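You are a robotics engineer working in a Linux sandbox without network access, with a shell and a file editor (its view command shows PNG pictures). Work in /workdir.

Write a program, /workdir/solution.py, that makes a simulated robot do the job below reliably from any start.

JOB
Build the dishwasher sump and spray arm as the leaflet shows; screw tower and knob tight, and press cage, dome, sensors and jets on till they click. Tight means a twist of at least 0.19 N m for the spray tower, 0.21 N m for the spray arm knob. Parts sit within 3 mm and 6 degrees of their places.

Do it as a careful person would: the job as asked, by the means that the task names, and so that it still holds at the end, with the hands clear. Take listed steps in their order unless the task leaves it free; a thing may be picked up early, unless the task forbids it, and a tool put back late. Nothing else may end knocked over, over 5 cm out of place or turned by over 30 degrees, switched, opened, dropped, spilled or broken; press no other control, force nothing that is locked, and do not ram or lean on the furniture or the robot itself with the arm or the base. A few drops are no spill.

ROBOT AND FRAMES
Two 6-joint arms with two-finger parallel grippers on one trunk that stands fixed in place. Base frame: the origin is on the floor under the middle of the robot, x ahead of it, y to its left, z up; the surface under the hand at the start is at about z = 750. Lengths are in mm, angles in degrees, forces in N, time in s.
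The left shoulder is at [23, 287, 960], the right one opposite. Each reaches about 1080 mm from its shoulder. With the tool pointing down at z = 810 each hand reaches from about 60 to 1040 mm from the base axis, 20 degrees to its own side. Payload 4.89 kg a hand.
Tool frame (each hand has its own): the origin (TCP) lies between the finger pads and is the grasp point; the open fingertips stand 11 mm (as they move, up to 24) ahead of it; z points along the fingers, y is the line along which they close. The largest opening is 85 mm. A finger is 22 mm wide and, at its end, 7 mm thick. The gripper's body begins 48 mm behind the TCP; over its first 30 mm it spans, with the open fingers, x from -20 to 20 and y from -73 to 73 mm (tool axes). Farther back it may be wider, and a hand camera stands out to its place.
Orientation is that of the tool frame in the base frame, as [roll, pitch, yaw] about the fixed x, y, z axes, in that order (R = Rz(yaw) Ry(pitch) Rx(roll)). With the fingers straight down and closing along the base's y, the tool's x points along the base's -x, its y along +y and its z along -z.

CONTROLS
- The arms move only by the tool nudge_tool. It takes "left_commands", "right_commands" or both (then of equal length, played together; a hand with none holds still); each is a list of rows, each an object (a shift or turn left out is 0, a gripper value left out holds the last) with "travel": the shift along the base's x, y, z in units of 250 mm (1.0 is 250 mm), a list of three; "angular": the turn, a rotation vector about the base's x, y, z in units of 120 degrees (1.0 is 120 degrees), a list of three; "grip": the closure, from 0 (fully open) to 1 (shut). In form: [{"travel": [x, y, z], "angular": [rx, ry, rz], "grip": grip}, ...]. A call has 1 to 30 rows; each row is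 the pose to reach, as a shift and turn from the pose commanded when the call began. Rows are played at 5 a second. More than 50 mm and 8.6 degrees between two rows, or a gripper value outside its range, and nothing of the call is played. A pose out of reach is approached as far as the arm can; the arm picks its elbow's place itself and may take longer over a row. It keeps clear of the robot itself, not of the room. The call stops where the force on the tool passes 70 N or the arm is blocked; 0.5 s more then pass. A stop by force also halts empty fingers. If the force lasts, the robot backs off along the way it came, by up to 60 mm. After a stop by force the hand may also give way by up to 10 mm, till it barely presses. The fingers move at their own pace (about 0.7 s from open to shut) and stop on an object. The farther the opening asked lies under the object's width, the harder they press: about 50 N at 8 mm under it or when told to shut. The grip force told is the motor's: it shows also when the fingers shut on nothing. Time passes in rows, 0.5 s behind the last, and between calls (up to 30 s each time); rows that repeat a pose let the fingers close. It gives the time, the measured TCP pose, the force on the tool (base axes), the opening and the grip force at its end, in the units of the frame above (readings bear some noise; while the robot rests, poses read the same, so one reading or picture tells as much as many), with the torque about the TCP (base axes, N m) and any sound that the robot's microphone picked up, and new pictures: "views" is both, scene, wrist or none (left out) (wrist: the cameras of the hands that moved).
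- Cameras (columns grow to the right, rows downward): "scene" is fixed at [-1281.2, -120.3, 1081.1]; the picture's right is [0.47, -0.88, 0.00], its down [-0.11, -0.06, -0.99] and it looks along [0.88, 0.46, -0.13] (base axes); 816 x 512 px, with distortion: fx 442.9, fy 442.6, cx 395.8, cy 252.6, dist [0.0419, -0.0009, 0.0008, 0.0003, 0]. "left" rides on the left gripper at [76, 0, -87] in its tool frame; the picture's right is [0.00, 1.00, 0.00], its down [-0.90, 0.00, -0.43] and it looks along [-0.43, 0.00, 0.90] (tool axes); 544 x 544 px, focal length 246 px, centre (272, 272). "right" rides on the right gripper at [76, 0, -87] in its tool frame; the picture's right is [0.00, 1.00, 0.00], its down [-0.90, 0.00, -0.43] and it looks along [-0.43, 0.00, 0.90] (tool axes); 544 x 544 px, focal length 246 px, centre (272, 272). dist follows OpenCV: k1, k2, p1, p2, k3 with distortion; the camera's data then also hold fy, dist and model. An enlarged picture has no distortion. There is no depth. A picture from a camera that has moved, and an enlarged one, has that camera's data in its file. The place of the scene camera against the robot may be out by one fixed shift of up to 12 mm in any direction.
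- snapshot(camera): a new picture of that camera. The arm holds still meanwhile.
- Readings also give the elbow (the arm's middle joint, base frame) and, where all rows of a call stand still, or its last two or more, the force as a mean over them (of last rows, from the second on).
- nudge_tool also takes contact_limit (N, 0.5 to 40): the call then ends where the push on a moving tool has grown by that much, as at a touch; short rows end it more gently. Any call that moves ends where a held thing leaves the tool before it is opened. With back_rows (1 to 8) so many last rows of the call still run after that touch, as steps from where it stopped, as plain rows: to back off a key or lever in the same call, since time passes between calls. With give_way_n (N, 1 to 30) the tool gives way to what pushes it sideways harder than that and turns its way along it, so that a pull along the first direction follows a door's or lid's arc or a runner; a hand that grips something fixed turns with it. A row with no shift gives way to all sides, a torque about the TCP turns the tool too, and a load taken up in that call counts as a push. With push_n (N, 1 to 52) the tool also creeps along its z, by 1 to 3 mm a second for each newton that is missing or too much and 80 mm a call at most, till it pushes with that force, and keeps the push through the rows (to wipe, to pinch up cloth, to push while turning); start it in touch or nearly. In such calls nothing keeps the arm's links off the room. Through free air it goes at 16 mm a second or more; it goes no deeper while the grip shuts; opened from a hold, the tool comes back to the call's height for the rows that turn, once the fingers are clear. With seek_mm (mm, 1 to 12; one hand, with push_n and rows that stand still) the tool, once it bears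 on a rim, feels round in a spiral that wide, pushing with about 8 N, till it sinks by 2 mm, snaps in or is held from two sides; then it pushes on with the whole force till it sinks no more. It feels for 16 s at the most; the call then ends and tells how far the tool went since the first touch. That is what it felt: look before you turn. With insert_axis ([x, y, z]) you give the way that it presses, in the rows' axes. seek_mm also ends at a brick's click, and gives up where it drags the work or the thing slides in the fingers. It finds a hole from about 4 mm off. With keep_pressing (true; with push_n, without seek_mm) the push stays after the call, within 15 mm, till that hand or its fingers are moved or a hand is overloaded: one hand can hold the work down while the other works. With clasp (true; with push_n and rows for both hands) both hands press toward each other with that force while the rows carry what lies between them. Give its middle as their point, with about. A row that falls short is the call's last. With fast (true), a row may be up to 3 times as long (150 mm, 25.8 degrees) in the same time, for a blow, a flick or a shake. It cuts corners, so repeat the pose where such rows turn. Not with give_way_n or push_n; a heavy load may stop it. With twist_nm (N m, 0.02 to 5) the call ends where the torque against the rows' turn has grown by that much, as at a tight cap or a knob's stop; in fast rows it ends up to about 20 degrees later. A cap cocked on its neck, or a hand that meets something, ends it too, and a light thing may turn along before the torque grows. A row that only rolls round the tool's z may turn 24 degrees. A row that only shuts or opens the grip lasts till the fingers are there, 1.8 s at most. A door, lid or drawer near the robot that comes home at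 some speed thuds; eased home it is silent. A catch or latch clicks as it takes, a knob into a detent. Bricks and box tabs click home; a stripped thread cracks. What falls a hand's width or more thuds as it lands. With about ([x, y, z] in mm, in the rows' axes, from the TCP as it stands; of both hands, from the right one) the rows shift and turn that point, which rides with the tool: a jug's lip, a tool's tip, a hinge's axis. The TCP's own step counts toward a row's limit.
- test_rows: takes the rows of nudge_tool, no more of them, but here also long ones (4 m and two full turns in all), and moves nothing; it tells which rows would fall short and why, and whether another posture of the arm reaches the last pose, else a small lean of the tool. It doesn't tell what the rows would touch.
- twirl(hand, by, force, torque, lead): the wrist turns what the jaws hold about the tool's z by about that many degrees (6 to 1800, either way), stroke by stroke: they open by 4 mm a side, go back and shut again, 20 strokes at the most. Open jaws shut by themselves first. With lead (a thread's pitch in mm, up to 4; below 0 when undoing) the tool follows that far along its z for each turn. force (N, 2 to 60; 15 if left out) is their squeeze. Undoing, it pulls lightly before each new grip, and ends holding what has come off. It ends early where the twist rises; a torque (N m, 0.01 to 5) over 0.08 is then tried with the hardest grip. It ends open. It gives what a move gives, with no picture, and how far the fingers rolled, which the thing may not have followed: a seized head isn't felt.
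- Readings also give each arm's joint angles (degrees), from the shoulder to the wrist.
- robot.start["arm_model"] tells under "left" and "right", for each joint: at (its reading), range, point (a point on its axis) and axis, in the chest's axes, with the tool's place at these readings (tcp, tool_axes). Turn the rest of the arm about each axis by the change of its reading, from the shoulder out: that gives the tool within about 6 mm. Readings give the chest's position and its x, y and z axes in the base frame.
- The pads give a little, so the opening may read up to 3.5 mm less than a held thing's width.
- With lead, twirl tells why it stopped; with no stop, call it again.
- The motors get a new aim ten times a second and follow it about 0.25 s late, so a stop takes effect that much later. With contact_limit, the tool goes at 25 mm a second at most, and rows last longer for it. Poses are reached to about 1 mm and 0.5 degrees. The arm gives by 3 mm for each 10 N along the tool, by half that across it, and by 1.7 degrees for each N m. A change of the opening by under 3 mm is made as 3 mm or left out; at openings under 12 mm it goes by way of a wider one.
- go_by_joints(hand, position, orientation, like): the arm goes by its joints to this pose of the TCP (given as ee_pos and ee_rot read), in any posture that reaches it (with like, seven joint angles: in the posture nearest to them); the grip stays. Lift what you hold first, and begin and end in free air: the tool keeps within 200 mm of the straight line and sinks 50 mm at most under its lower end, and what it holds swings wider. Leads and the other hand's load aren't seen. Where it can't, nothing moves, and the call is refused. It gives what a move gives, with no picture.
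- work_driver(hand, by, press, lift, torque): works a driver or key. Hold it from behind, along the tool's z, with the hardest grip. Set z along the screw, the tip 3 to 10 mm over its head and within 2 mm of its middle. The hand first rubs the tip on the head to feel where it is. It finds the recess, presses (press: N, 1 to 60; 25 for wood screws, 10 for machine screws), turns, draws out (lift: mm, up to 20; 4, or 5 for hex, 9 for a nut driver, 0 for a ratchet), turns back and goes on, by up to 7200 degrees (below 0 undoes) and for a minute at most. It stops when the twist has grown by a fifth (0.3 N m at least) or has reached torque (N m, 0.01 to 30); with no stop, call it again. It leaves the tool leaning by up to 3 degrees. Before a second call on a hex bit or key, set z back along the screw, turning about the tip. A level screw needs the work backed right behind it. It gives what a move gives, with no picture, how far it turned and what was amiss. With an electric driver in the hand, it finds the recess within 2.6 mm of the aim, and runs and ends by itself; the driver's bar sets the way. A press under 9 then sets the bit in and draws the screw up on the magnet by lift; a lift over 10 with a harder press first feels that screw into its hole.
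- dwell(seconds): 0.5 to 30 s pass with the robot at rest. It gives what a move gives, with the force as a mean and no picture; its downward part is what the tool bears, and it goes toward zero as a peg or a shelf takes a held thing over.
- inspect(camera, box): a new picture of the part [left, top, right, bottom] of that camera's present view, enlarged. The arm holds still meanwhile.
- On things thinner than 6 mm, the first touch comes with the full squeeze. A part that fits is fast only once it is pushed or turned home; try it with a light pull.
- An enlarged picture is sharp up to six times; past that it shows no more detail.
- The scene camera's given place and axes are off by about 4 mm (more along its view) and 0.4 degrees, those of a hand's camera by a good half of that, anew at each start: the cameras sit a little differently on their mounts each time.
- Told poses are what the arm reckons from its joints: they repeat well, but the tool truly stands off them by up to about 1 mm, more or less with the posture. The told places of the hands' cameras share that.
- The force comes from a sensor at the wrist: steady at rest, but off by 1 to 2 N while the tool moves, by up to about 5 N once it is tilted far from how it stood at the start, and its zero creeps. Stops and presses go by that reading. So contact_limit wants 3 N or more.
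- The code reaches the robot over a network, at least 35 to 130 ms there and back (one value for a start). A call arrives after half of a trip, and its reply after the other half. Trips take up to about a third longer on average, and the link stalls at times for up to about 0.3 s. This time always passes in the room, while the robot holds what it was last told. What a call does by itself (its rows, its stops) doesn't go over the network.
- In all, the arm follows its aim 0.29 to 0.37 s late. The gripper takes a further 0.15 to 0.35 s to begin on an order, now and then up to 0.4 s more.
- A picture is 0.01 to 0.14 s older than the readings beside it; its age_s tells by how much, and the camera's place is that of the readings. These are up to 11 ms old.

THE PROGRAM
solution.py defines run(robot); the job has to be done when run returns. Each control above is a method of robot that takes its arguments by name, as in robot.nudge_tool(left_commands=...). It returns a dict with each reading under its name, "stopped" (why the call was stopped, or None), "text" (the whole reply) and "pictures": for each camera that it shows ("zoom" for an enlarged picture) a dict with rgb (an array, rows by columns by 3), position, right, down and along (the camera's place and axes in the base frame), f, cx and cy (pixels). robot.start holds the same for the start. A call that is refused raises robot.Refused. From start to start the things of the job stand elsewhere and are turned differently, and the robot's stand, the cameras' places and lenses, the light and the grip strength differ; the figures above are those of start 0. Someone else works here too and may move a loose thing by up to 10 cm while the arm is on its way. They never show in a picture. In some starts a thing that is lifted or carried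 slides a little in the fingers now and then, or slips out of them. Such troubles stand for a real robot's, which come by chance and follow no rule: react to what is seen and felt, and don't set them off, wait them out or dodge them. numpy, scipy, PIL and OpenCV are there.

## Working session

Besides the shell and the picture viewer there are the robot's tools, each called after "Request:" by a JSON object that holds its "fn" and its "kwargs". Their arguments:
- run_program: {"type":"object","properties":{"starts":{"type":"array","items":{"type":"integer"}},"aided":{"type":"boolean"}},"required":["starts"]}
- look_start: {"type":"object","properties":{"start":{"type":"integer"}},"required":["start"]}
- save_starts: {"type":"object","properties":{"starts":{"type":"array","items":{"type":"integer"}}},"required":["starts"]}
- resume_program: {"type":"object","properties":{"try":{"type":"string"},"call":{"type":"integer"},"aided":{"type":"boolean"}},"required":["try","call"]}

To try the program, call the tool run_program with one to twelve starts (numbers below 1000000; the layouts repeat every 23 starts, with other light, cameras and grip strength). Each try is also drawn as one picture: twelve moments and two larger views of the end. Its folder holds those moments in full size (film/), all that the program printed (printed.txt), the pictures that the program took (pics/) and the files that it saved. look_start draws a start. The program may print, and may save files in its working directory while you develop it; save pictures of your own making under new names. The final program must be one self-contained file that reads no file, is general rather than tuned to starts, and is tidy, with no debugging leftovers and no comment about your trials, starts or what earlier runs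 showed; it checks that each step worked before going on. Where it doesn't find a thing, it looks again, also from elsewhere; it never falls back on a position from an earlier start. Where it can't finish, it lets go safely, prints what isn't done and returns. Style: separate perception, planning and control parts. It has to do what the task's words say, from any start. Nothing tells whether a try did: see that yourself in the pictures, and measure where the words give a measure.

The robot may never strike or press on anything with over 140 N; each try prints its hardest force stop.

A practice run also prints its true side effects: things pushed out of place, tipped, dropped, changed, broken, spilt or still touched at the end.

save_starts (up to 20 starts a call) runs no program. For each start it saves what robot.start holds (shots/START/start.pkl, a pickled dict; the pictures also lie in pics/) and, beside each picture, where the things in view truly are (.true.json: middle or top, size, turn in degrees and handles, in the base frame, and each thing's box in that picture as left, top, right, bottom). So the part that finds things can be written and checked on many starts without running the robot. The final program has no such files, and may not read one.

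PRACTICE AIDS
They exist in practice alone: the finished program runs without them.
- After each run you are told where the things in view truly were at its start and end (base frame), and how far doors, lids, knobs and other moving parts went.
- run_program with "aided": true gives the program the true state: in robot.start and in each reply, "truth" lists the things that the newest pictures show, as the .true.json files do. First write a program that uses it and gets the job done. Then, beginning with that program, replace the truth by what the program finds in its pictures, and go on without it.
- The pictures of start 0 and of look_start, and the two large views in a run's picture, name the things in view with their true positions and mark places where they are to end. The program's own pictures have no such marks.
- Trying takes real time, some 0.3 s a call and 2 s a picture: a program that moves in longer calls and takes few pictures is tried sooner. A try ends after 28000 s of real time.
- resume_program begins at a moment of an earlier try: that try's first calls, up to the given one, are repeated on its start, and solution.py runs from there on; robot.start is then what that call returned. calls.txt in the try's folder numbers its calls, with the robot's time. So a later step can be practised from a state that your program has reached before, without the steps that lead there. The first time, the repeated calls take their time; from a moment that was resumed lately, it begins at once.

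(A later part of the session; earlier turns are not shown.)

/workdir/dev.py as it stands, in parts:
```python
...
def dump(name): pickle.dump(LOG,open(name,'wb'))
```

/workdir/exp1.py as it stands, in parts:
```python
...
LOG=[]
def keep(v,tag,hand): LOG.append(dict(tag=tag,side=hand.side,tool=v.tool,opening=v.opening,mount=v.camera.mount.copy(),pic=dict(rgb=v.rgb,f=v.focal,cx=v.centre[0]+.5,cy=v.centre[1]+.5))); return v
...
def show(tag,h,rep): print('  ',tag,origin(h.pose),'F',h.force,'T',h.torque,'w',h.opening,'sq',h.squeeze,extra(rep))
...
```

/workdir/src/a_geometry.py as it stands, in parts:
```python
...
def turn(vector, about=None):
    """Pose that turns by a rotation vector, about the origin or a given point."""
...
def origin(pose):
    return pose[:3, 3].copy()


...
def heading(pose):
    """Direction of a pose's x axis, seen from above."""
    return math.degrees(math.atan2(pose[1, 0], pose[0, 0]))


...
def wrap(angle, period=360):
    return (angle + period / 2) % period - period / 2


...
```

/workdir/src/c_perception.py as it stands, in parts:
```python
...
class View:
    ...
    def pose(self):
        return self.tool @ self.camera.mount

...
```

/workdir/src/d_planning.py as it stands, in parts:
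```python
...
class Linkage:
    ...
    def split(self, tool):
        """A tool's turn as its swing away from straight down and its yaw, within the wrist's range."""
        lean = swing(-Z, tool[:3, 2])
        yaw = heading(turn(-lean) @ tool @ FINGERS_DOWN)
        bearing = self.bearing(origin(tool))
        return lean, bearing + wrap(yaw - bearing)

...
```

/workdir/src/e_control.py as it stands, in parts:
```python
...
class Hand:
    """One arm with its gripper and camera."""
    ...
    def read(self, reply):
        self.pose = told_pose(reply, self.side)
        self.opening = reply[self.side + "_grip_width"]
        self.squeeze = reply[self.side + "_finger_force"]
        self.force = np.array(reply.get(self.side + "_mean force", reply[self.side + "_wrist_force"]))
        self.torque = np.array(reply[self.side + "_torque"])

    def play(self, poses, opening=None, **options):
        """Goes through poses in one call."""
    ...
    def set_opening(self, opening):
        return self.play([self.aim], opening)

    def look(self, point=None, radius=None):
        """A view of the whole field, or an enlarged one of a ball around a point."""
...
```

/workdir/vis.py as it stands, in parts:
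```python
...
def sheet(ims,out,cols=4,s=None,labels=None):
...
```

```bash
cd /workdir && cat exp1.py build.py vis.py truth.py dev.py
```

```text
import pickle
np.set_printoptions(precision=2,suppress=True,linewidth=200)
NAMES={'overfill float':'float','check ball':'ball','float dome':'dome','ball cage':'cage','heat sensor':'heat sensor','turbidity sensor':'turbidity sensor','sump screen':'screen','diverter disc':'diverter disc','spray tower':'tower','fine filter':'fine filter','coarse filter':'coarse filter','arm bearing ring':'bearing ring','lower spray arm':'spray arm','spray arm knob':'knob','blue spray jet':'blue jet'}
LOG=[]
def keep(v,tag,hand): LOG.append(dict(tag=tag,side=hand.side,tool=v.tool,opening=v.opening,mount=v.camera.mount.copy(),pic=dict(rgb=v.rgb,f=v.focal,cx=v.centre[0]+.5,cy=v.centre[1]+.5))); return v
def over(hand,P,height,yaw,lean=0,slant=0):
    T=tool_pose((0,0,0),yaw,lean); eye=P+turn(Z*yaw)[:3,:3]@np.array([-math.tan(math.radians(slant))*height,0,height])
    return shift(eye-origin(T@hand.camera.mount))@T
def extra(rep):
    return [l for l in rep['text'].split('\n') if not l.startswith(('t:','left_','right_','chest','head'))]
def show(tag,h,rep): print('  ',tag,origin(h.pose),'F',h.force,'T',h.torque,'w',h.opening,'sq',h.squeeze,extra(rep))
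PARK=dict(left=tool_pose((350,480,1050),0),right=tool_pose((380,-420,1050),0))
def calibrate(h,H):
    vs=[]; c=origin(H.pose)+Z*50; y0=-20 if h.side=='left' else 0
    for yaw,ht,lean,slant in((90,200,-10,0),(0,190,15,35),(-90,200,-10,0),(-45,300,0,-10)):
        h.move(over(h,c,ht,y0+yaw,lean,slant),rest=2); vs.append(keep(h.look(c,115),'cal',h))
    align(H,vs,(10,10,3,0,0,5),(6,5,4,3,2,2,1.5,1,1,0.7,0.5,0.5),camera=h.camera)
    print(h.side,'housing',origin(H.pose),heading(H.pose),origin(h.camera.mount))
def lift(h,z=930):
    T=h.aim.copy(); T[2,3]=max(z,T[2,3]); h.move(T,rest=0)
def pick(h,kind,b,yaw,lean=0):
    lift(h)
    h.move(over(h,origin(b.pose),200,yaw,lean,lean),rest=2,opening=kind.width+12)
    v=keep(h.look(b.middle,max(36,min(b.shape.reach*1.2,120))),'pick '+kind.name,h)
    align(b,[v],(3,3,0,0,0,5 if kind.period else 0),(3,2,2,1.5,1,1,0.7,0.5,0.5))
    gy=yaw-heading(b.pose)
    if kind.closing is not None: gy=gy+wrap(kind.closing+90-gy,180)
    g=upright_grip(kind,gy,lean,kind.tips[0]); T=b.pose@g
    h.move(shift(Z*(kind.shape.height-kind.tips[0]+15))@T,rest=0)
    h.move(shift(Z*3)@T,step=10); h.settle(T); r=h.move(shift(origin(h.aim-h.pose)*(1,1,0))@T)
    r=h.set_opening(kind.width-8); show('gripped',h,r)
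    g=inverse(b.pose)@h.pose
    if kind.closing is None or True:
        off=carry(inverse(g),np.array([*kind.hold_at,kind.tips[0]]))[1]; g=g@shift(0,off,0)
    h.move(shift(Z*30)@h.aim,step=15,rest=0); lift(h); show('lifted',h,h.move(h.aim,rest=2))
    held=Body(kind.shape,h.pose@inverse(g)); v=keep(h.look(held.middle,max(30,min(held.shape.reach*1.1,90))),'held '+kind.name,h); p0=held.pose.copy()
    LOG[-1]['g']=g
    align(held,[v],(1,1,1,0.5,3,2 if kind.period else 0),(2,1.5,1,1,0.7,0.5),axes=h.pose[:3,:3])
    print('   in hand shift',h.pose[:3,:3].T@(held.middle-carry(p0,held.shape.middle)),h.pose[:3,:3].T@rotation_vector(held.pose@inverse(p0)))
    return g
def hover(h,kind,g,H,seat,yaw,mounted):
    def tool():
        S=H.pose@seat
        if not kind.period: S=S@turn(Z*(yaw-heading(S@g@FINGERS_DOWN)))
        else: S=S@turn(Z*kind.period*round(wrap(yaw-heading(S@g@FINGERS_DOWN))/kind.period))
        return S@g
    T=tool(); V=T.copy(); V[2,3]=950; V[:2,3]+=(origin(H.pose)-origin(V@h.camera.mount))[:2]*0.6
    h.move(V,step=35,rest=2)
    v=keep(h.look(origin(H.pose)+Z*45,110),'seat '+kind.name,h)
    align(H,[v],(3,3,0,0,0,2),(2,1.5,1,1,0.7,0.5),others=[Body(kind.shape,h.pose@inverse(g))]+[Body(s,H.pose@p) for s,p in mounted])
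    print('   housing',origin(H.pose),round(heading(H.pose),2))
    T=tool(); V=T.copy(); V[2,3]=950; h.move(V,step=35,rest=0)
    h.move(shift(Z*(kind.entry+3))@T,step=20); h.settle(T)
    return T
def run(robot):
    L,R=Hand(robot,'left'),Hand(robot,'right')
    B={}
    for t in robot.start['truth']:
        P=shift(*t['centre'][:2],758 if t['foot_top_z'][0]>751 else 750)@turn(Z*t['yaw'])
        if t['name']=='sump housing': H0=P
        else: B[NAMES[t['name']]]=Body(KINDS[NAMES[t['name']]].shape,P)
    Hs={}
    for h,o in((R,L),(L,R)):
        o.move(PARK[o.side]); Hs[h.side]=Body(HOUSING,H0.copy()); calibrate(h,Hs[h.side]); lift(h)
    mounted=[]
    steps=[('float',L,(*FLOAT_PIN,46),0,0,0),('ball',L,(*BALL_CUP,43),45,30,45),('dome',L,(*FLOAT_PIN,39),-45,0,-45),('cage',L,(*BALL_CUP,41),30,20,-45),
      ('heat sensor',R,(*HEAT_PORT,39),-45,0,-45),('turbidity sensor',R,(*TURBIDITY_PORT,38),-45,0,-45),('screen',L,(0,-19,35),45,15,-45),('diverter disc',R,(*BOSS,49),-45,0,-45),('tower',R,(*BOSS,46),45,0,100)]
    try:
      for name,h,seat,yaw,lean,pyaw in steps:
        o=L if h is R else R; kind=KINDS[name]; H=Hs[h.side]; seat=shift(seat); print(name)
        if np.linalg.norm(origin(o.aim)-origin(PARK[o.side]))>5: lift(o); o.move(PARK[o.side])
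        g=pick(h,kind,B[name],yaw,lean)
        T=hover(h,kind,g,H,seat,pyaw,mounted)
        keep(h.look(origin(H.pose@seat)+Z*15,45),'hover '+name,h)
        z=lambda:round(h.pose[2,3]-T[2,3],1)
        r=h.move(shift(-Z*(kind.entry+3+(2 if name!='ball' else -3.5)))@h.aim,step=3,rest=0,contact_limit=5); show(f'touch {z()} {(origin(h.pose)-origin(T))[:2]}',h,r)
        if name=='tower': break
        if kind.fit=='click':
            for F in (8,15,25,40):
                r=h.play([h.aim]*6,push_n=F,insert_axis=[0,0,-1],seek_mm=2) if F==8 else h.play([h.aim]*6,push_n=F,seek_mm=1,insert_axis=[0,0,-1])
                show(f'push {F} {z()}',h,r)
        elif z()>1.5 and name!='ball':
            r=h.play([h.aim]*3,push_n=8,insert_axis=[0,0,-1],seek_mm=3); show(f'seek {z()}',h,r)
        h.set_opening(kind.width+8); h.move(shift(Z*40)@h.aim,step=15,rest=2)
        keep(h.look(origin(H.pose@seat)+Z*15,45),'done '+name,h); lift(h)
        mounted.append((kind.shape,seat))
    finally: pickle.dump(LOG,open('log.pkl','wb'))
import sys,glob
files=sorted(glob.glob('/workdir/src/[a-z]_*.py'))+sys.argv[1:]
out=[]
for f in files:
    t=''.join(l for l in open(f) if '# DEV' not in l).strip('\n')
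    out.append(t)
open('/workdir/solution.py','w').write('\n\n\n'.join(out)+'\n')
import sys; sys.path.insert(0,'/workdir/src')
import pickle
from c_perception import *
np.set_printoptions(precision=2,suppress=True,linewidth=200)
def T_of(p,R):
    T=np.eye(4);T[:3,:3]=R;T[:3,3]=p;return T
def nominal():
    c=Camera.__new__(Camera); c.focal=246.4; c.size=544
    c.mount=T_of([75.8,0,-86.5],np.array([[0,1,0],[-0.9029,0,-0.43],[-0.43,0,0.9029]]).T); return c
def overlay(view,bodies,s=1,crop=None,flip=False):
    im=cv2.resize(np.ascontiguousarray(view.rgb[...,::-1]),None,fx=s,fy=s,interpolation=cv2.INTER_CUBIC)
    for b in bodies:
        p,t=visible_edges(b,view,[o for o in bodies if o is not b])
        for u,v in (view.project(carry(b.pose,p))+0.5)*s-0.5: cv2.circle(im,(int(round(u*16)),int(round(v*16))),10,(255,0,255),-1,cv2.LINE_AA,4)
    return im[::-1,::-1].copy() if flip else im
def sheet(ims,out,cols=4,s=None,labels=None):
    s=s or ims[0].shape[0]
    rows=(len(ims)+cols-1)//cols; M=np.zeros((rows*s,cols*s,3),np.uint8)
    for k,im in enumerate(ims):
        im=cv2.resize(im,(s,s),interpolation=cv2.INTER_AREA)
        if labels: cv2.putText(im,str(labels[k]),(3,13),0,0.45,(0,0,255),1)
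        M[k//cols*s:k//cols*s+s,k%cols*s:k%cols*s+s]=im
    cv2.imwrite(out,M)
import json
def truth(s):
    T={}
    for c in ['scene','left','right']:
        for t in json.load(open(f'/workdir/shots/{s}/pics/000_{c}.true.json'))['things']:
            T[t['name']]=t
    return T
import numpy as np, math
from scipy.spatial.transform import Rotation as Rot
def R_of(rpy): return Rot.from_euler('xyz',rpy,degrees=True).as_matrix()
def rpy_of(R): return Rot.from_matrix(R).as_euler('xyz',degrees=True)
def Rz(a): return Rot.from_euler('z',a,degrees=True).as_matrix()
def Ry(a): return Rot.from_euler('y',a,degrees=True).as_matrix()
def Rx(a): return Rot.from_euler('x',a,degrees=True).as_matrix()
DOWN=np.diag([-1.,1.,-1.])
def down(yaw=0,pitch=0): return Rz(yaw)@Ry(-pitch)@DOWN   # pitch>0: fingers point forward
class Arm:
    def __init__(s,robot,side):
        s.r=robot; s.side=side; s.last=robot.start
        s.p=np.array(robot.start[side+'_ee_pos'],float); s.R=R_of(robot.start[side+'_ee_rot'])
        s.cp=s.p.copy(); s.cR=s.R.copy(); s.verbose=False
    def upd(s,rep):
        s.last=rep
        s.p=np.array(rep[s.side+'_ee_pos'],float); s.R=R_of(rep[s.side+'_ee_rot'])
    def move(s,p=None,R=None,grip=None,step=40,astep=8,hold=0,**kw):
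        p=s.cp if p is None else np.array(p,float); R=s.cR if R is None else R
        d=p-s.cp; rv=Rot.from_matrix(R@s.cR.T).as_rotvec(degrees=True)
        n=max(1,math.ceil(np.linalg.norm(d)/step),math.ceil(np.linalg.norm(rv)/astep))
        assert n+hold<=30
        rows=[]
        for k in list(range(1,n+1))+[n]*hold:
            r={'travel':list(d*k/n/250),'angular':list(rv*k/n/120)}
            if grip is not None: r['grip']=grip
            rows.append(r)
        rep=s.r.nudge_tool(**{s.side+'_commands':rows},**kw)
        s.upd(rep); s.cp,s.cR=p,R
        if rep['stopped']: s.cp,s.cR=s.p.copy(),s.R.copy()
        if s.verbose or rep['stopped']: print(s.side,'->',p.round(1),'got',s.p,rep[s.side+'_ee_rot'],'F',rep[s.side+'_wrist_force'],'w',rep[s.side+'_grip_width'],'stop',rep['stopped'],'t',rep['t'])
        return rep
def proj(pic,P):
    d=np.asarray(P,float)-np.asarray(pic['position']); z=d@np.asarray(pic['along'])
    return np.stack([pic['cx']+pic['f']*(d@np.asarray(pic['right']))/z, pic['cy']+pic['f']*(d@np.asarray(pic['down']))/z],-1)
CAM=np.array([76.,0,-87]); CAX=np.array([[0,1,0],[-0.9035,0,-0.4285],[-0.4285,0,0.9035]])
def campic(a):
    ax=CAX@a.R.T
    return dict(position=a.p+a.R@CAM,right=ax[0],down=ax[1],along=ax[2],f=246.4,cx=272,cy=272)
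def zoom(a,P,r):
    c=campic(a); uv=proj(c,P); z=(np.asarray(P)-c['position'])@c['along']; h=max(45,246.4*r/z)
    h=min(h,272)
    uv=np.clip(uv,h,544-h)
    return a.r.inspect(camera=a.side,box=[int(uv[0]-h),int(uv[1]-h),int(uv[0]+h),int(uv[1]+h)])['pictures']['zoom']
def look(a,P,dist,yaw,elev_off,off=15):
    """camera at dist from P, the ray tilted elev_off from vertical; P appears `off` deg above picture centre"""
    R=down(yaw,elev_off+off-25.37)
    ray=Rz(yaw)@np.array([np.sin(np.radians(elev_off)),0,-np.cos(np.radians(elev_off))])
    cam=np.asarray(P)-ray*dist
    a.move(cam-R@CAM,R,hold=1)
import pickle
LOG=[]
def keep(a,pic,tag):
    LOG.append(dict(tag=tag,side=a.side,p=a.p.copy(),R=a.R.copy(),pic=dict(pic)))
def dump(name): pickle.dump(LOG,open(name,'wb'))
```

Request:
{"fn": "run_program", "kwargs": {"starts": [2], "aided": true}}

```text
start 2: the program ran to its end; ended at 636 s after 291 calls; force stops 0; side effects: su tower is still touched; picture: runs/011_start2/film.png
truly, at the start (base frame, mm): sump housing middle [600.0, 57.0, 784.0], turned -138.0 degrees; check ball middle [902.0, 283.0, 767.0], turned 74.0 degrees; overfill float middle [716.0, 272.0, 768.0], turned -75.0 degrees; sump screen middle [840.0, 187.0, 765.0], turned -45.0 degrees; diverter disc middle [320.0, -136.0, 769.0], turned -135.0 degrees; fine filter middle [481.0, -184.0, 775.0], turned -135.0 degrees; coarse filter middle [423.0, -242.0, 782.0], turned -135.0 degrees; arm bearing ring middle [457.0, -95.0, 762.0], turned -135.0 degrees; lower spray arm middle [722.0, -77.0, 761.0], turned -134.0 degrees; ball cage middle [768.0, 312.0, 770.0], turned -135.0 degrees; float dome middle [682.0, 226.0, 775.0], turned -135.0 degrees; turbidity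 sensor middle [430.0, -20.0, 773.0], turned -135.0 degrees; heat sensor middle [373.0, -76.0, 770.0], turned -135.0 degrees; spray tower middle [539.0, -126.0, 797.0], turned -135.0 degrees; spray arm knob middle [372.0, -191.0, 766.0], turned -20.0 degrees; blue spray jet middle [731.0, 348.0, 757.0], turned -56.0 degrees
truly, at the end (base frame, mm): sump housing middle [599.0, 56.0, 784.0], turned -138.0 degrees; check ball middle [677.0, 73.0, 803.0], turned 74.0 degrees; overfill float middle [746.0, 264.0, 768.0], turned -74.0 degrees; sump screen middle [587.0, 70.0, 793.0], turned -137.0 degrees; fine filter middle [481.0, -184.0, 775.0], turned -135.0 degrees; coarse filter middle [423.0, -242.0, 782.0], turned -135.0 degrees; arm bearing ring middle [457.0, -95.0, 762.0], turned -135.0 degrees; lower spray arm middle [722.0, -77.0, 761.0], turned -134.0 degrees; ball cage middle [676.0, 72.0, 807.0], turned 150.0 degrees; float dome middle [636.0, 120.0, 809.0], turned -133.0 degrees; turbidity sensor middle [576.0, -19.0, 805.0], turned -139.0 degrees; heat sensor middle [532.0, 23.0, 801.0], turned -136.0 degrees; spray tower middle [614.0, 40.0, 846.0], turned -80.0 degrees; spray arm knob middle [372.0, -191.0, 766.0], turned -20.0 degrees; blue spray jet middle [731.0, 348.0, 757.0], turned -56.0 degrees; blue spray jet middle [796.0, 273.0, 765.0], turned 1.0 degrees
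1, 0.0]']
   push 40 1.9 [576.8 -18.3 821.4] F [1.48 1.6  8.24] T [0.11 0.17 0.03] w 27.9 sq 35.1 ["right joints allow a turn about the tool's z of: [100.0, -250.0]", 'the right tool went since the first touch: [0.5, 0.1, 0.0]']
screen
   gripped [839.4 185.  784.8] F [-0.62  0.06  5.71] T [0.18 0.18 0.04] w 40.0 sq 39.8 ["left joints allow a turn about the tool's z of: [230.0, -120.0]"]
   lifted [839.5 185.7 925.4] F [ 0.88 -0.17 -1.2 ] T [0.04 0.11 0.01] w 40.0 sq 39.8 ["left joints allow a turn about the tool's z of: [230.0, -120.0]"]
   in hand shift [-0.36 -0.05 -0.18] [-0.09 -0.   -0.58]
   housing [599.74  56.79 749.93] -137.63
   touch 1.3 [0.17 0.1 ] [585.8  72.5 813. ] F [ 0.8 -1.4 -0.1] T [ 0.14 -0.01  0.05] w 40.0 sq 40.3 ["left joints allow a turn about the tool's z of: [140.0, -200.0]", "stopped in row 9 (left hand): the force on the tool changed by as much as was asked; the commanded pose now lies on the row's line, as far along as the tool got"]
diverter disc
   gripped [ 319.2 -135.8  788.4] F [0.39 0.08 0.34] T [-0.02  0.06  0.01] w 14.1 sq 26.2 ["right joints allow a turn about the tool's z of: [100.0, -240.0]"]
   lifted [ 319.1 -135.4  926.6] F [ 0.78  0.08 -0.54] T [ 0.    0.13 -0.01] w 14.1 sq 25.9 ["right joints allow a turn about the tool's z of: [100.0, -240.0]"]
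   in hand shift [ 0.17  0.13 -0.38] [-0.03  0.01  0.02]
   housing [599.23  56.63 750.45] -137.57
   touch 0.5 [-0.11  0.14] [614.   40.6 830.4] F [0.6 0.2 1.5] T [-0.01  0.04  0.  ] w 14.1 sq 26.1 ["right joints allow a turn about the tool's z of: [90.0, -250.0]", "stopped in row 8 (right hand): the force on the tool changed by as much as was asked; the commanded pose now lies on the row's line, as far along as the tool got"]
tower
   gripped [ 539.  -126.9  809.4] F [ 0.38 -0.01  0.53] T [0.   0.06 0.01] w 29.9 sq 39.7 ["right joints allow a turn about the tool's z of: [200.0, -140.0]"]
   lifted [ 538.9 -126.9  930.3] F [ 0.3  -0.2  -0.52] T [0.02 0.09 0.01] w 29.9 sq 39.6 ["right joints allow a turn about the tool's z of: [200.0, -140.0]"]
   in hand shift [-0.09  0.25 -0.01] [ 0.02  0.56 -0.  ]
   housing [599.32  56.51 750.45] -137.67
   touch 10.0 [ 0.01 -0.03] [614.1  40.  857.8] F [1.  0.2 1. ] T [-0.06  0.11  0.01] w 29.9 sq 40.4 ["right joints allow a turn about the tool's z of: [240.0, -100.0]", "stopped in row 8 (right hand): the force on the tool changed by as much as was asked; the commanded pose now lies on the row's line, as far along as the tool got"]
```

```bash
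cd /workdir && sed -e "s/\"\(left\|right\) joints allow[^\"]*\",\? \?//; s/the force on the tool changed by as much as was asked; the commanded pose now lies on the row's line, as far along as the tool got/LIMIT/" runs/011_start2/printed.txt
```

```text
right housing [599.59  56.86 750.45] -137.51181564976184 [ 76.48   0.36 -84.95]
left housing [600.03  56.82 749.93] -137.6288993885819 [ 75.29  -4.02 -87.96]
float
   gripped [715.6 272.6 787.5] F [ 0.23 -0.33 -0.09] T [0.09 0.01 0.02] w 18.0 sq 0.0 []
   lifted [715.8 272.7 930.3] F [ 0.32 -0.41 -0.15] T [ 0.02  0.08 -0.01] w 18.0 sq 0.0 []
   in hand shift [-0.02 -0.1  -0.04] [-0.01 -0.28 -0.  ]
   housing [599.73  56.53 749.93] -137.63
   touch -1.2 [ 0.71 -0.11] [636.4 119.8 824.2] F [ 0.2 -0.6  0.1] T [0.08 0.03 0.02] w 18.0 sq 0.0 []
ball
   gripped [896.5 277.9 788.8] F [0.42 0.42 1.01] T [-0.11  0.14 -0.02] w 18.7 sq 40.8 []
   lifted [897.3 277.7 930.4] F [ 0.24 -0.72 -0.13] T [0.09 0.04 0.02] w 18.7 sq 40.6 []
   in hand shift [ 0.37 -0.1  -0.17] [0.03 0.29 0.  ]
   housing [600.34  56.95 749.93] -137.48
   touch 3.9 [-0.39  0.81] [671.5  68.5 827.6] F [0.5 0.4 0.6] T [-0.09  0.12  0.01] w 18.7 sq 40.4 []
dome
   gripped [682.  226.4 793.3] F [ 0.26 -0.34 -0.1 ] T [0.05 0.06 0.04] w 36.7 sq 39.7 []
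   lifted [681.4 226.1 930.4] F [-0.01 -0.38 -0.49] T [0.06 0.   0.  ] w 36.7 sq 39.6 []
   in hand shift [ 0.35 -0.09  0.89] [-0.04 -1.32  0.  ]
   housing [599.73  56.71 749.93] -137.68
   touch 2.6 [ 0.66 -0.14] [637.4 119.9 826.8] F [ 0.5 -0.1  0.8] T [0.01 0.07 0.02] w 36.7 sq 39.7 ["stopped in row 12 (left hand): LIMIT"]
   push 8 2.4 [636.5 119.6 826.6] F [-1.37  0.01  7.45] T [0.1  0.04 0.01] w 36.7 sq 39.8 ['the left tool went since the first touch: [-0.8, -0.4, 0.0]']
   push 15 2.4 [636.1 119.8 826.6] F [2.43 1.04 7.62] T [0.05 0.   0.01] w 36.7 sq 39.9 ['the left tool went since the first touch: [-0.4, 0.2, 0.0]']
   push 25 2.4 [636.1 119.5 826.6] F [6.07 0.54 7.56] T [ 0.04 -0.14 -0.01] w 36.7 sq 39.2 ['the left tool went since the first touch: [0.0, -0.3, 0.0]']
   push 40 2.5 [636.  119.5 826.7] F [5.3  2.83 7.6 ] T [ 0.17 -0.08 -0.01] w 36.7 sq 40.1 ['the left tool went since the first touch: [-0.1, 0.0, 0.1]']
cage
   gripped [763.6 310.2 787.5] F [ 0.6   0.08 -0.14] T [-0.01  0.08  0.01] w 32.3 sq 40.3 []
   lifted [763.8 310.3 926. ] F [ 0.61 -0.7  -0.96] T [0.14 0.04 0.02] w 32.3 sq 40.7 []
   in hand shift [-0.01 -0.1   0.34] [-0.   0.4 -0. ]
   housing [599.91  56.72 749.93] -137.63
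   touch 3.5 [ 0.09 -0.16] [673.7  76.5 823.9] F [0.4 0.3 0.5] T [-0.03  0.05  0.02] w 32.3 sq 40.1 ["stopped in row 8 (left hand): LIMIT"]
   push 8 3.4 [673.4  76.3 823.8] F [-1.01  2.05  6.81] T [-0.06  0.02  0.02] w 32.3 sq 40.0 ['the left tool went since the first touch: [-0.3, -0.2, 0.0]']
   push 15 3.4 [673.4  76.3 823.8] F [1.02 2.44 6.79] T [-0.04 -0.04  0.01] w 32.3 sq 40.8 ['the left tool went since the first touch: [-0.1, -0.1, 0.0]']
   push 25 3.4 [673.3  76.3 823.8] F [1.46 2.84 6.8 ] T [ 0.02 -0.06  0.02] w 32.3 sq 40.3 ['the left tool went since the first touch: [0.0, 0.1, 0.0]']
   push 40 3.3 [673.2  76.4 823.7] F [1.4  2.32 6.72] T [-0.02 -0.01  0.02] w 32.3 sq 40.5 ['the left tool went since the first touch: [-0.1, 0.1, 0.0]']
heat sensor
   gripped [374.1 -76.5 792.8] F [-0.14  0.32  0.64] T [-0.06 -0.01  0.  ] w 18.0 sq 28.0 []
   lifted [373.4 -76.2 929.8] F [ 0.2  -0.37 -0.12] T [0.08 0.01 0.  ] w 18.0 sq 28.5 []
   in hand shift [-0.1   0.18  0.46] [ 0.03 -0.49  0.16]
   housing [599.39  56.83 750.45] -137.52
   touch -0.2 [-0.21 -0.47] [533.1  21.9 824.1] F [0.4 0.2 1.3] T [0.01 0.04 0.01] w 18.0 sq 27.8 ["stopped in row 5 (right hand): LIMIT"]
   push 8 -0.3 [532.4  22.  824. ] F [0.54 0.51 8.33] T [ 0.02 -0.1  -0.01] w 18.0 sq 28.0 ['the right tool went since the first touch: [-0.7, 0.0, 0.0]']
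   push 15 -0.3 [532.4  22.  824. ] F [4.24 0.57 8.22] T [ 0.05 -0.1  -0.01] w 18.0 sq 29.2 ['the right tool went since the first touch: [0.0, -0.1, 0.0]']
   push 25 -0.4 [532.4  21.9 823.9] F [3.98 1.14 8.3 ] T [ 0.03 -0.07  0.  ] w 18.0 sq 28.3 ['the right tool went since the first touch: [0.0, -0.1, 0.0]']
   push 40 -0.4 [532.4  21.8 823.9] F [3.57 1.54 8.15] T [ 0.22 -0.02  0.  ] w 18.0 sq 28.0 ['the right tool went since the first touch: [0.0, -0.1, 0.0]']
turbidity sensor
   gripped [428.9 -19.8 789.1] F [ 0.42 -0.07  0.73] T [0.05 0.1  0.01] w 27.9 sq 36.2 []
   lifted [429.  -19.9 925.5] F [ 0.16  0.37 -0.1 ] T [-0.01  0.02  0.  ] w 27.9 sq 35.5 []
   in hand shift [-0.43  0.21  0.37] [-0.05 -0.82 -0.31]
   housing [599.28  56.58 750.45] -137.51
   touch 2.4 [-0.26 -0.07] [575.8 -18.5 821.9] F [0.7 0.6 1.8] T [0.   0.05 0.  ] w 27.9 sq 36.0 ["stopped in row 5 (right hand): LIMIT"]
   push 8 1.9 [576.1 -18.2 821.4] F [-0.31  0.71  8.17] T [ 0.16 -0.05  0.02] w 27.9 sq 35.9 ['the right tool went since the first touch: [-0.3, -0.2, 0.1]']
   push 15 1.9 [576.1 -18.3 821.4] F [2.16 1.96 8.08] T [ 0.11 -0.07  0.  ] w 27.9 sq 35.7 ['the right tool went since the first touch: [0.0, -0.1, 0.0]']
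   push 25 1.9 [576.  -18.4 821.4] F [2.12 1.67 7.98] T [ 0.16 -0.1  -0.01] w 27.9 sq 35.8 ['the right tool went since the first touch: [-0.1, -0.1, 0.0]']
   push 40 1.9 [576.8 -18.3 821.4] F [1.48 1.6  8.24] T [0.11 0.17 0.03] w 27.9 sq 35.1 ['the right tool went since the first touch: [0.5, 0.1, 0.0]']
screen
   gripped [839.4 185.  784.8] F [-0.62  0.06  5.71] T [0.18 0.18 0.04] w 40.0 sq 39.8 []
   lifted [839.5 185.7 925.4] F [ 0.88 -0.17 -1.2 ] T [0.04 0.11 0.01] w 40.0 sq 39.8 []
   in hand shift [-0.36 -0.05 -0.18] [-0.09 -0.   -0.58]
   housing [599.74  56.79 749.93] -137.63
   touch 1.3 [0.17 0.1 ] [585.8  72.5 813. ] F [ 0.8 -1.4 -0.1] T [ 0.14 -0.01  0.05] w 40.0 sq 40.3 ["stopped in row 9 (left hand): LIMIT"]
diverter disc
   gripped [ 319.2 -135.8  788.4] F [0.39 0.08 0.34] T [-0.02  0.06  0.01] w 14.1 sq 26.2 []
   lifted [ 319.1 -135.4  926.6] F [ 0.78  0.08 -0.54] T [ 0.    0.13 -0.01] w 14.1 sq 25.9 []
   in hand shift [ 0.17  0.13 -0.38] [-0.03  0.01  0.02]
   housing [599.23  56.63 750.45] -137.57
   touch 0.5 [-0.11  0.14] [614.   40.6 830.4] F [0.6 0.2 1.5] T [-0.01  0.04  0.  ] w 14.1 sq 26.1 ["stopped in row 8 (right hand): LIMIT"]
tower
   gripped [ 539.  -126.9  809.4] F [ 0.38 -0.01  0.53] T [0.   0.06 0.01] w 29.9 sq 39.7 []
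   lifted [ 538.9 -126.9  930.3] F [ 0.3  -0.2  -0.52] T [0.02 0.09 0.01] w 29.9 sq 39.6 []
   in hand shift [-0.09  0.25 -0.01] [ 0.02  0.56 -0.  ]
   housing [599.32  56.51 750.45] -137.67
   touch 10.0 [ 0.01 -0.03] [614.1  40.  857.8] F [1.  0.2 1. ] T [-0.06  0.11  0.01] w 29.9 sq 40.4 ["stopped in row 8 (right hand): LIMIT"]
```

```bash
cd /workdir && head -c 2500 runs/011_start2/calls.txt; ls runs/011_start2; grep -i -c "click" runs/011_start2/calls.txt; cat > t2.py <<'E'
from vis import *
L=pickle.load(open(sys.argv[1],'rb'))
sel=[l for l in L if l['tag'].startswith(tuple(sys.argv[2].split(',')))]
sheet([np.ascontiguousarray(l['pic']['rgb'][::-1,::-1,::-1]) for l in sel],'/tmp/s.png',cols=int(sys.argv[3]) if len(sys.argv)>3 else 5,s=int(sys.argv[4]) if len(sys.argv)>4 else 300,labels=[l['tag'] for l in sel])
E
python3 t2.py runs/011_start2/log.pkl pick,held 6 270
```

```text
1 2.6 s nudge_tool
2 6.3 s nudge_tool
3 6.4 s inspect
4 10.4 s nudge_tool
5 10.5 s inspect
6 14.4 s nudge_tool
7 14.5 s inspect
8 17.1 s nudge_tool
9 17.1 s inspect
10 18.4 s nudge_tool
11 21.7 s nudge_tool
12 25.1 s nudge_tool
13 25.1 s inspect
14 29.1 s nudge_tool
15 29.1 s inspect
16 33.1 s nudge_tool
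17 33.2 s inspect
18 35.7 s nudge_tool
19 35.8 s inspect
20 37.0 s nudge_tool
21 38.0 s nudge_tool
22 40.9 s nudge_tool
23 41.0 s inspect
24 42.3 s nudge_tool
25 43.9 s nudge_tool
26 45.0 s nudge_tool
27 46.2 s nudge_tool
28 47.3 s nudge_tool
29 48.4 s nudge_tool
30 49.6 s nudge_tool
31 50.7 s nudge_tool
32 52.1 s nudge_tool
33 53.2 s nudge_tool
34 54.5 s nudge_tool
35 55.9 s nudge_tool
36 55.9 s inspect
37 58.3 s nudge_tool
38 58.4 s inspect
39 59.6 s nudge_tool
40 61.6 s nudge_tool
41 62.7 s nudge_tool
42 62.8 s inspect
43 65.3 s nudge_tool
44 66.7 s nudge_tool
45 68.4 s nudge_tool
46 68.5 s inspect
47 69.6 s nudge_tool
48 70.6 s nudge_tool
49 73.7 s nudge_tool
50 73.8 s inspect
51 75.2 s nudge_tool
52 76.7 s nudge_tool
53 77.8 s nudge_tool
54 79.0 s nudge_tool
55 80.1 s nudge_tool
56 81.3 s nudge_tool
57 82.4 s nudge_tool
58 83.6 s nudge_tool
59 85.8 s nudge_tool
60 86.9 s nudge_tool
61 88.3 s nudge_tool
62 89.6 s nudge_tool
63 89.7 s inspect
64 92.6 s nudge_tool
65 92.7 s inspect
66 93.9 s nudge_tool
67 96.0 s nudge_tool
68 97.2 s nudge_tool
69 97.2 s inspect
70 98.4 s nudge_tool
71 99.7 s nudge_tool
72 101.5 s nudge_tool
73 101.5 s inspect
74 102.7 s nudge_tool
75 103.6 s nudge_tool
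76 108.0 s nudge_tool
77 108.0 s inspect
78 109.2 s nudge_tool
79 111.2 s nudge_tool
80 112.3 s nudge_tool
81 113.4 s nudge_tool
82 115.7 s nudge_tool
83 116.8 s nudge_tool
84 118.1 s nudge_tool
85 119.5 s nudge_tool
86 119.6 s inspect
87 121.9 s nudge_tool
88 122.1 s inspect
89 123.4 s nudge_tool
90 125.3 s nudge_tool
91 126.5 s nudge_tool
92 127.6 s nudge_tool
93 128.8 s nudge_tool
94 129.9 s nudge_tool
95 131.1 s nudge_tool
96 131.1 s inspect
97 134.3 s nudge_tool
98 151.7 s nudge_tool
99 168.6 s nudge_tool
100 185.6 s nudge_tool
101 202.5 s nudge_tool
102 204.5 s nudge_tool
103 206.2 s nudge_tool
104 206.3 s inspect
105 207.4 s nudge_tool
106 208.4 s nudge_tool
107 211.9 s nudge_tool
108 212.0 s inspect
109 213.1 s nudge_tool
110 214.7 s nudge_tool
111 215.8 s nudge_tool
112 216.9 s nudge_tool
113 218.1 s nudge_tool
114 220.3 s nudge_tool
115 221.5 s nudge_tool
116 222.8 s nudge_tool
117 224.2 s nudge_tool
118 224.2 s inspect
119 228.0 s nudge_tool
120 228.1 s inspect
calls.txt
film
film.png
log.pkl
pics
printed.txt
solution.py
0
```

View /tmp/s.png

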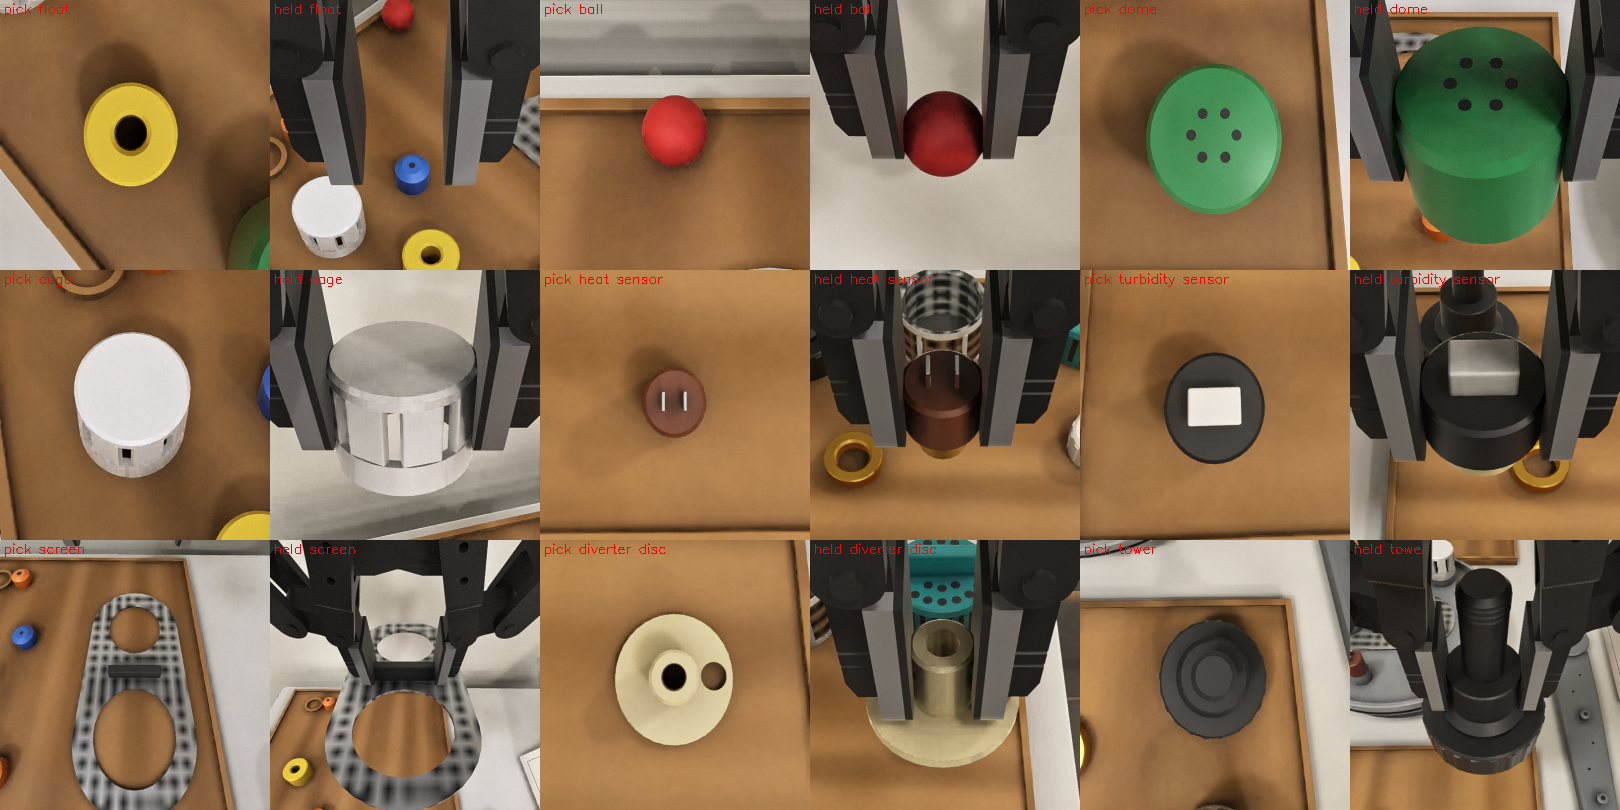

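```bash
cd /workdir && python3 t2.py runs/011_start2/log.pkl hover,done 6 290
```

```text
(no output)
```

View /tmp/s.png

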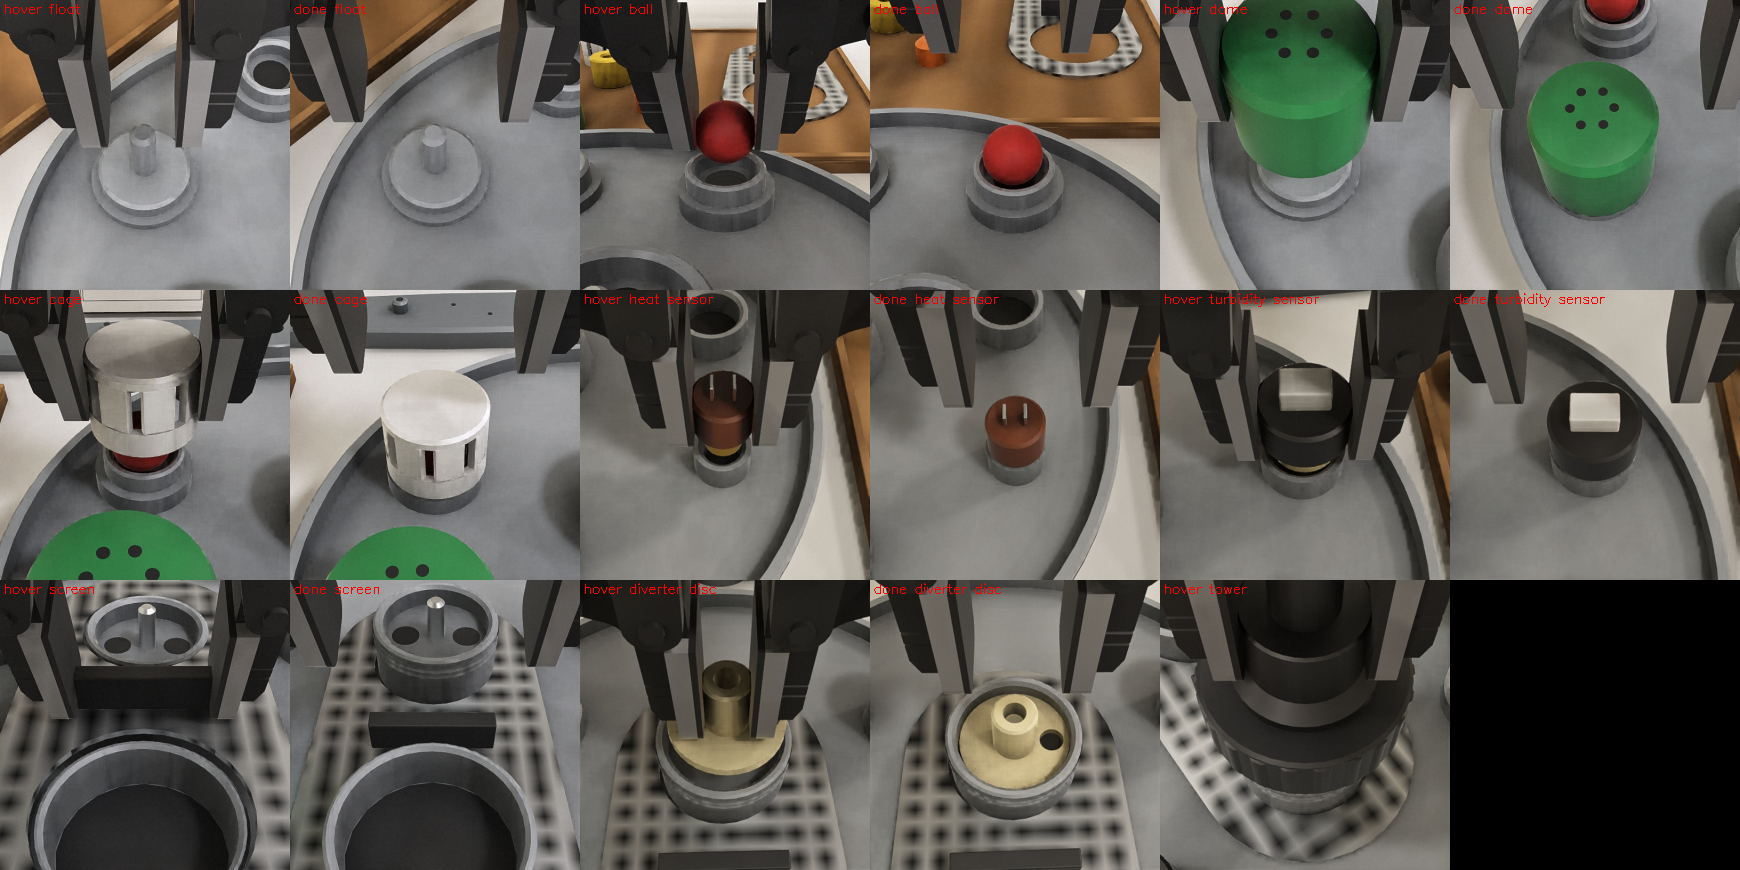

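```bash
cd /workdir
python3 - <<'E'
s=open('exp1.py').read()
i=s.index('def run(robot):')
head=s[:i].replace("""    return [l for l in rep['text'].split('\\n') if not l.startswith(('t:','left_','right_','chest','head'))]""",
"""    return [l[:150] for l in rep['text'].split('\\n') if not l.startswith(('t:','left_','right_','chest')) and 'joints allow' not in l]""")
head+='''
def resumed(robot,start,log):
    S=pickle.load(open(f'/workdir/shots/{start}/start.pkl','rb')); now=robot.start
    class Rb: pass
    rb=Rb(); rb.start=S
    L,R=Hand(rb,'left'),Hand(rb,'right')
    old=pickle.load(open(log,'rb'))
    for h in (L,R):
        h.robot=robot; h.read(now); h.aim=h.pose
        h.camera.mount=[l for l in old if l['side']==h.side][-1]['mount']
    return L,R,old
'''
open('exph.py','w').write(head)
E
cat > exp2.py <<'E'
def run(robot):
    print(list(robot.start.keys()))
    L,R,old=resumed(robot,2,'/workdir/runs/011_start2/log.pkl'); h=R
    try:
        z0=h.pose[2,3]; total=0
        show('push',h,h.play([h.aim]*5,push_n=8))
        for stroke in range(5):
            stop=False
            for k in range(5):
                y0=heading(h.pose)
                r=h.play([turn(-Z*a,origin(h.aim))@h.aim for a in (15,30,45,45,45)],push_n=8,twist_nm=0.15)
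                total-=wrap(heading(h.pose)-y0); show(f'turn {total:.0f} dz {h.pose[2,3]-z0:.1f} t{r["t"]}',h,r)
                if r['stopped']: stop=True; break
            if stop: break
            h.set_opening(40); A=h.aim; h.play([turn(Z*a,origin(A))@A for a in np.linspace(22.5,225,10)]); show('regrip',h,h.set_opening(20))
        keep(h.look(origin(h.pose)-Z*50,50),'tower',h)
        for k in range(3):
            y0=heading(h.pose)
            r=h.play([turn(-Z*a,origin(h.aim))@h.aim for a in (1,2,3,3,3)],push_n=20)
            total-=wrap(heading(h.pose)-y0); show(f'more {total:.0f} dz {h.pose[2,3]-z0:.1f}',h,r)
            if abs(h.torque[2])>0.25: break
    finally: pickle.dump(LOG,open('log.pkl','wb'))
E
python3 build.py exph.py exp2.py; tail -3 runs/011_start2/calls.txt
```

```text
289 633.5 s nudge_tool
290 633.5 s inspect
291 635.8 s nudge_tool
```

Request:
{"fn": "resume_program", "kwargs": {"try": "011_start2", "call": 291, "aided": true}}

```text
start 2: the program ran to its end; ended at 707 s after 40 calls; force stops 0; side effects: su tower is still touched; picture: runs/012_start2/film.png
truly, at the start (base frame, mm): sump housing middle [600.0, 57.0, 784.0], turned -138.0 degrees; check ball middle [902.0, 283.0, 767.0], turned 74.0 degrees; overfill float middle [716.0, 272.0, 768.0], turned -75.0 degrees; sump screen middle [840.0, 187.0, 765.0], turned -45.0 degrees; diverter disc middle [320.0, -136.0, 769.0], turned -135.0 degrees; fine filter middle [481.0, -184.0, 775.0], turned -135.0 degrees; coarse filter middle [423.0, -242.0, 782.0], turned -135.0 degrees; arm bearing ring middle [457.0, -95.0, 762.0], turned -135.0 degrees; lower spray arm middle [722.0, -77.0, 761.0], turned -134.0 degrees; ball cage middle [768.0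, 312.0, 770.0], turned -135.0 degrees; float dome middle [682.0, 226.0, 775.0], turned -135.0 degrees; turbidity sensor middle [430.0, -20.0, 773.0], turned -135.0 degrees; heat sensor middle [373.0, -76.0, 770.0], turned -135.0 degrees; spray tower middle [539.0, -126.0, 797.0], turned -135.0 degrees; spray arm knob middle [372.0, -191.0, 766.0], turned -20.0 degrees; blue spray jet middle [731.0, 348.0, 757.0], turned -56.0 degrees
truly, at the end (base frame, mm): sump housing middle [600.0, 56.0, 784.0], turned -138.0 degrees; check ball middle [677.0, 73.0, 803.0], turned 74.0 degrees; overfill float middle [746.0, 264.0, 768.0], turned -74.0 degrees; sump screen middle [587.0, 70.0, 793.0], turned -137.0 degrees; fine filter middle [481.0, -184.0, 775.0], turned -135.0 degrees; coarse filter middle [423.0, -242.0, 782.0], turned -135.0 degrees; arm bearing ring middle [457.0, -95.0, 762.0], turned -135.0 degrees; lower spray arm middle [722.0, -77.0, 761.0], turned -134.0 degrees; ball cage middle [676.0, 72.0, 807.0], turned 150.0 degrees; float dome middle [636.0, 120.0, 809.0], turned -133.0 degrees; turbidity sensor middle [576.0, -19.0, 805.0], turned -139.0 degrees; heat sensor middle [532.0, 23.0, 801.0], turned -136.0 degrees; spray tower middle [614.0, 40.0, 839.0], turned -73.0 degrees; spray arm knob middle [372.0, -191.0, 766.0], turned -20.0 degrees; blue spray jet middle [731.0, 348.0, 757.0], turned -56.0 degrees; blue spray jet middle [796.0, 273.0, 765.0], turned 1.0 degrees
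.2 [613.8  39.8 851.5] F [-1.32 -1.29  8.3 ] T [-0.05  0.14  0.04] w 29.9 sq 35.9 ['head pan, tilt: [2.9, 53.2]']
   turn 540 dz -6.4 t671.0 [613.8  40.1 851.2] F [-1.42 -0.9   8.14] T [-0.05  0.14  0.05] w 29.9 sq 36.1 ['head pan, tilt: [2.9, 53.2]']
   turn 584 dz -6.7 t672.7 [614.   40.4 850.9] F [-0.74  1.9   7.81] T [-0.07  0.17  0.05] w 29.9 sq 36.5 ['head pan, tilt: [2.9, 53.2]']
   turn 630 dz -6.9 t674.5 [614.1  40.5 850.7] F [-0.6   1.85  7.33] T [-0.04  0.15  0.05] w 29.9 sq 36.6 ['head pan, tilt: [2.9, 53.2]']
   turn 675 dz -7.2 t676.2 [614.3  40.3 850.4] F [2.08 2.08 7.13] T [0.02 0.06 0.04] w 29.9 sq 36.1 ['head pan, tilt: [2.9, 53.2]']
   regrip [614.1  39.7 850.3] F [-0.25 -0.6   4.58] T [-0.01  0.09  0.  ] w 29.9 sq 36.4 ['head pan, tilt: [2.9, 53.2]']
   turn 719 dz -7.6 t683.6 [613.9  39.9 850. ] F [-1.9  -0.95  7.94] T [ 0.02 -0.09  0.04] w 29.9 sq 36.6 ['head pan, tilt: [2.9, 53.2]']
   turn 764 dz -7.9 t685.3 [613.9  40.4 849.7] F [-0.82  0.63  7.63] T [0.   0.16 0.04] w 29.9 sq 36.9 ['head pan, tilt: [2.9, 53.2]']
   turn 810 dz -8.2 t687.1 [614.1  40.6 849.4] F [0.03 1.96 7.55] T [0.   0.2  0.04] w 29.9 sq 36.9 ['head pan, tilt: [2.9, 53.2]']
   turn 854 dz -8.4 t688.8 [614.6  40.6 849.2] F [0.06 1.68 7.28] T [-0.04  0.14  0.05] w 29.9 sq 36.8 ['head pan, tilt: [2.9, 53.2]']
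   turn 900 dz -8.7 t690.6 [614.8  40.4 848.9] F [2.11 2.23 7.39] T [-0.01  0.07  0.04] w 29.9 sq 36.6 ['head pan, tilt: [2.9, 53.2]']
   regrip [614.   39.7 848.6] F [ 0.48 -0.35  4.48] T [-0.01  0.07 -0.01] w 29.9 sq 36.9 ['head pan, tilt: [2.9, 53.2]']
   turn 944 dz -9.4 t698.4 [613.8  39.9 848.2] F [-1.38 -0.98  8.23] T [0.   0.15 0.03] w 29.9 sq 36.9 ['head pan, tilt: [2.9, 53.2]']
   turn 990 dz -9.5 t700.1 [613.8  40.3 848.1] F [-0.66  0.46  7.68] T [0.   0.16 0.05] w 29.9 sq 36.7 ['head pan, tilt: [2.9, 53.2]']
   turn 1034 dz -9.8 t701.8 [614.   40.6 847.8] F [0.01 2.22 6.9 ] T [-0.01  0.21  0.05] w 29.9 sq 36.0 ['head pan, tilt: [2.9, 53.2]']
   turn 1069 dz -10.0 t703.3 [614.3  40.7 847.6] F [0.19 2.17 7.45] T [-0.01  0.02 -0.26] w 29.9 sq 36.1 ['head pan, tilt: [2.9, 53.2]', 'stopped in row 5 (right hand): the torque grew by the amount asked; the commanded pose is now the measured one']
   more 1070 dz -10.3 [614.1  40.7 847.3] F [-3.66 -3.5  19.58] T [-0.02  0.22  0.25] w 29.9 sq 36.5 ['head pan, tilt: [2.9, 53.2]']
   more 1073 dz -10.3 [614.1  40.6 847.3] F [-3.68 -3.24 19.76] T [-0.12  0.23  0.33] w 29.9 sq 36.5 ['head pan, tilt: [2.9, 53.2]']
```

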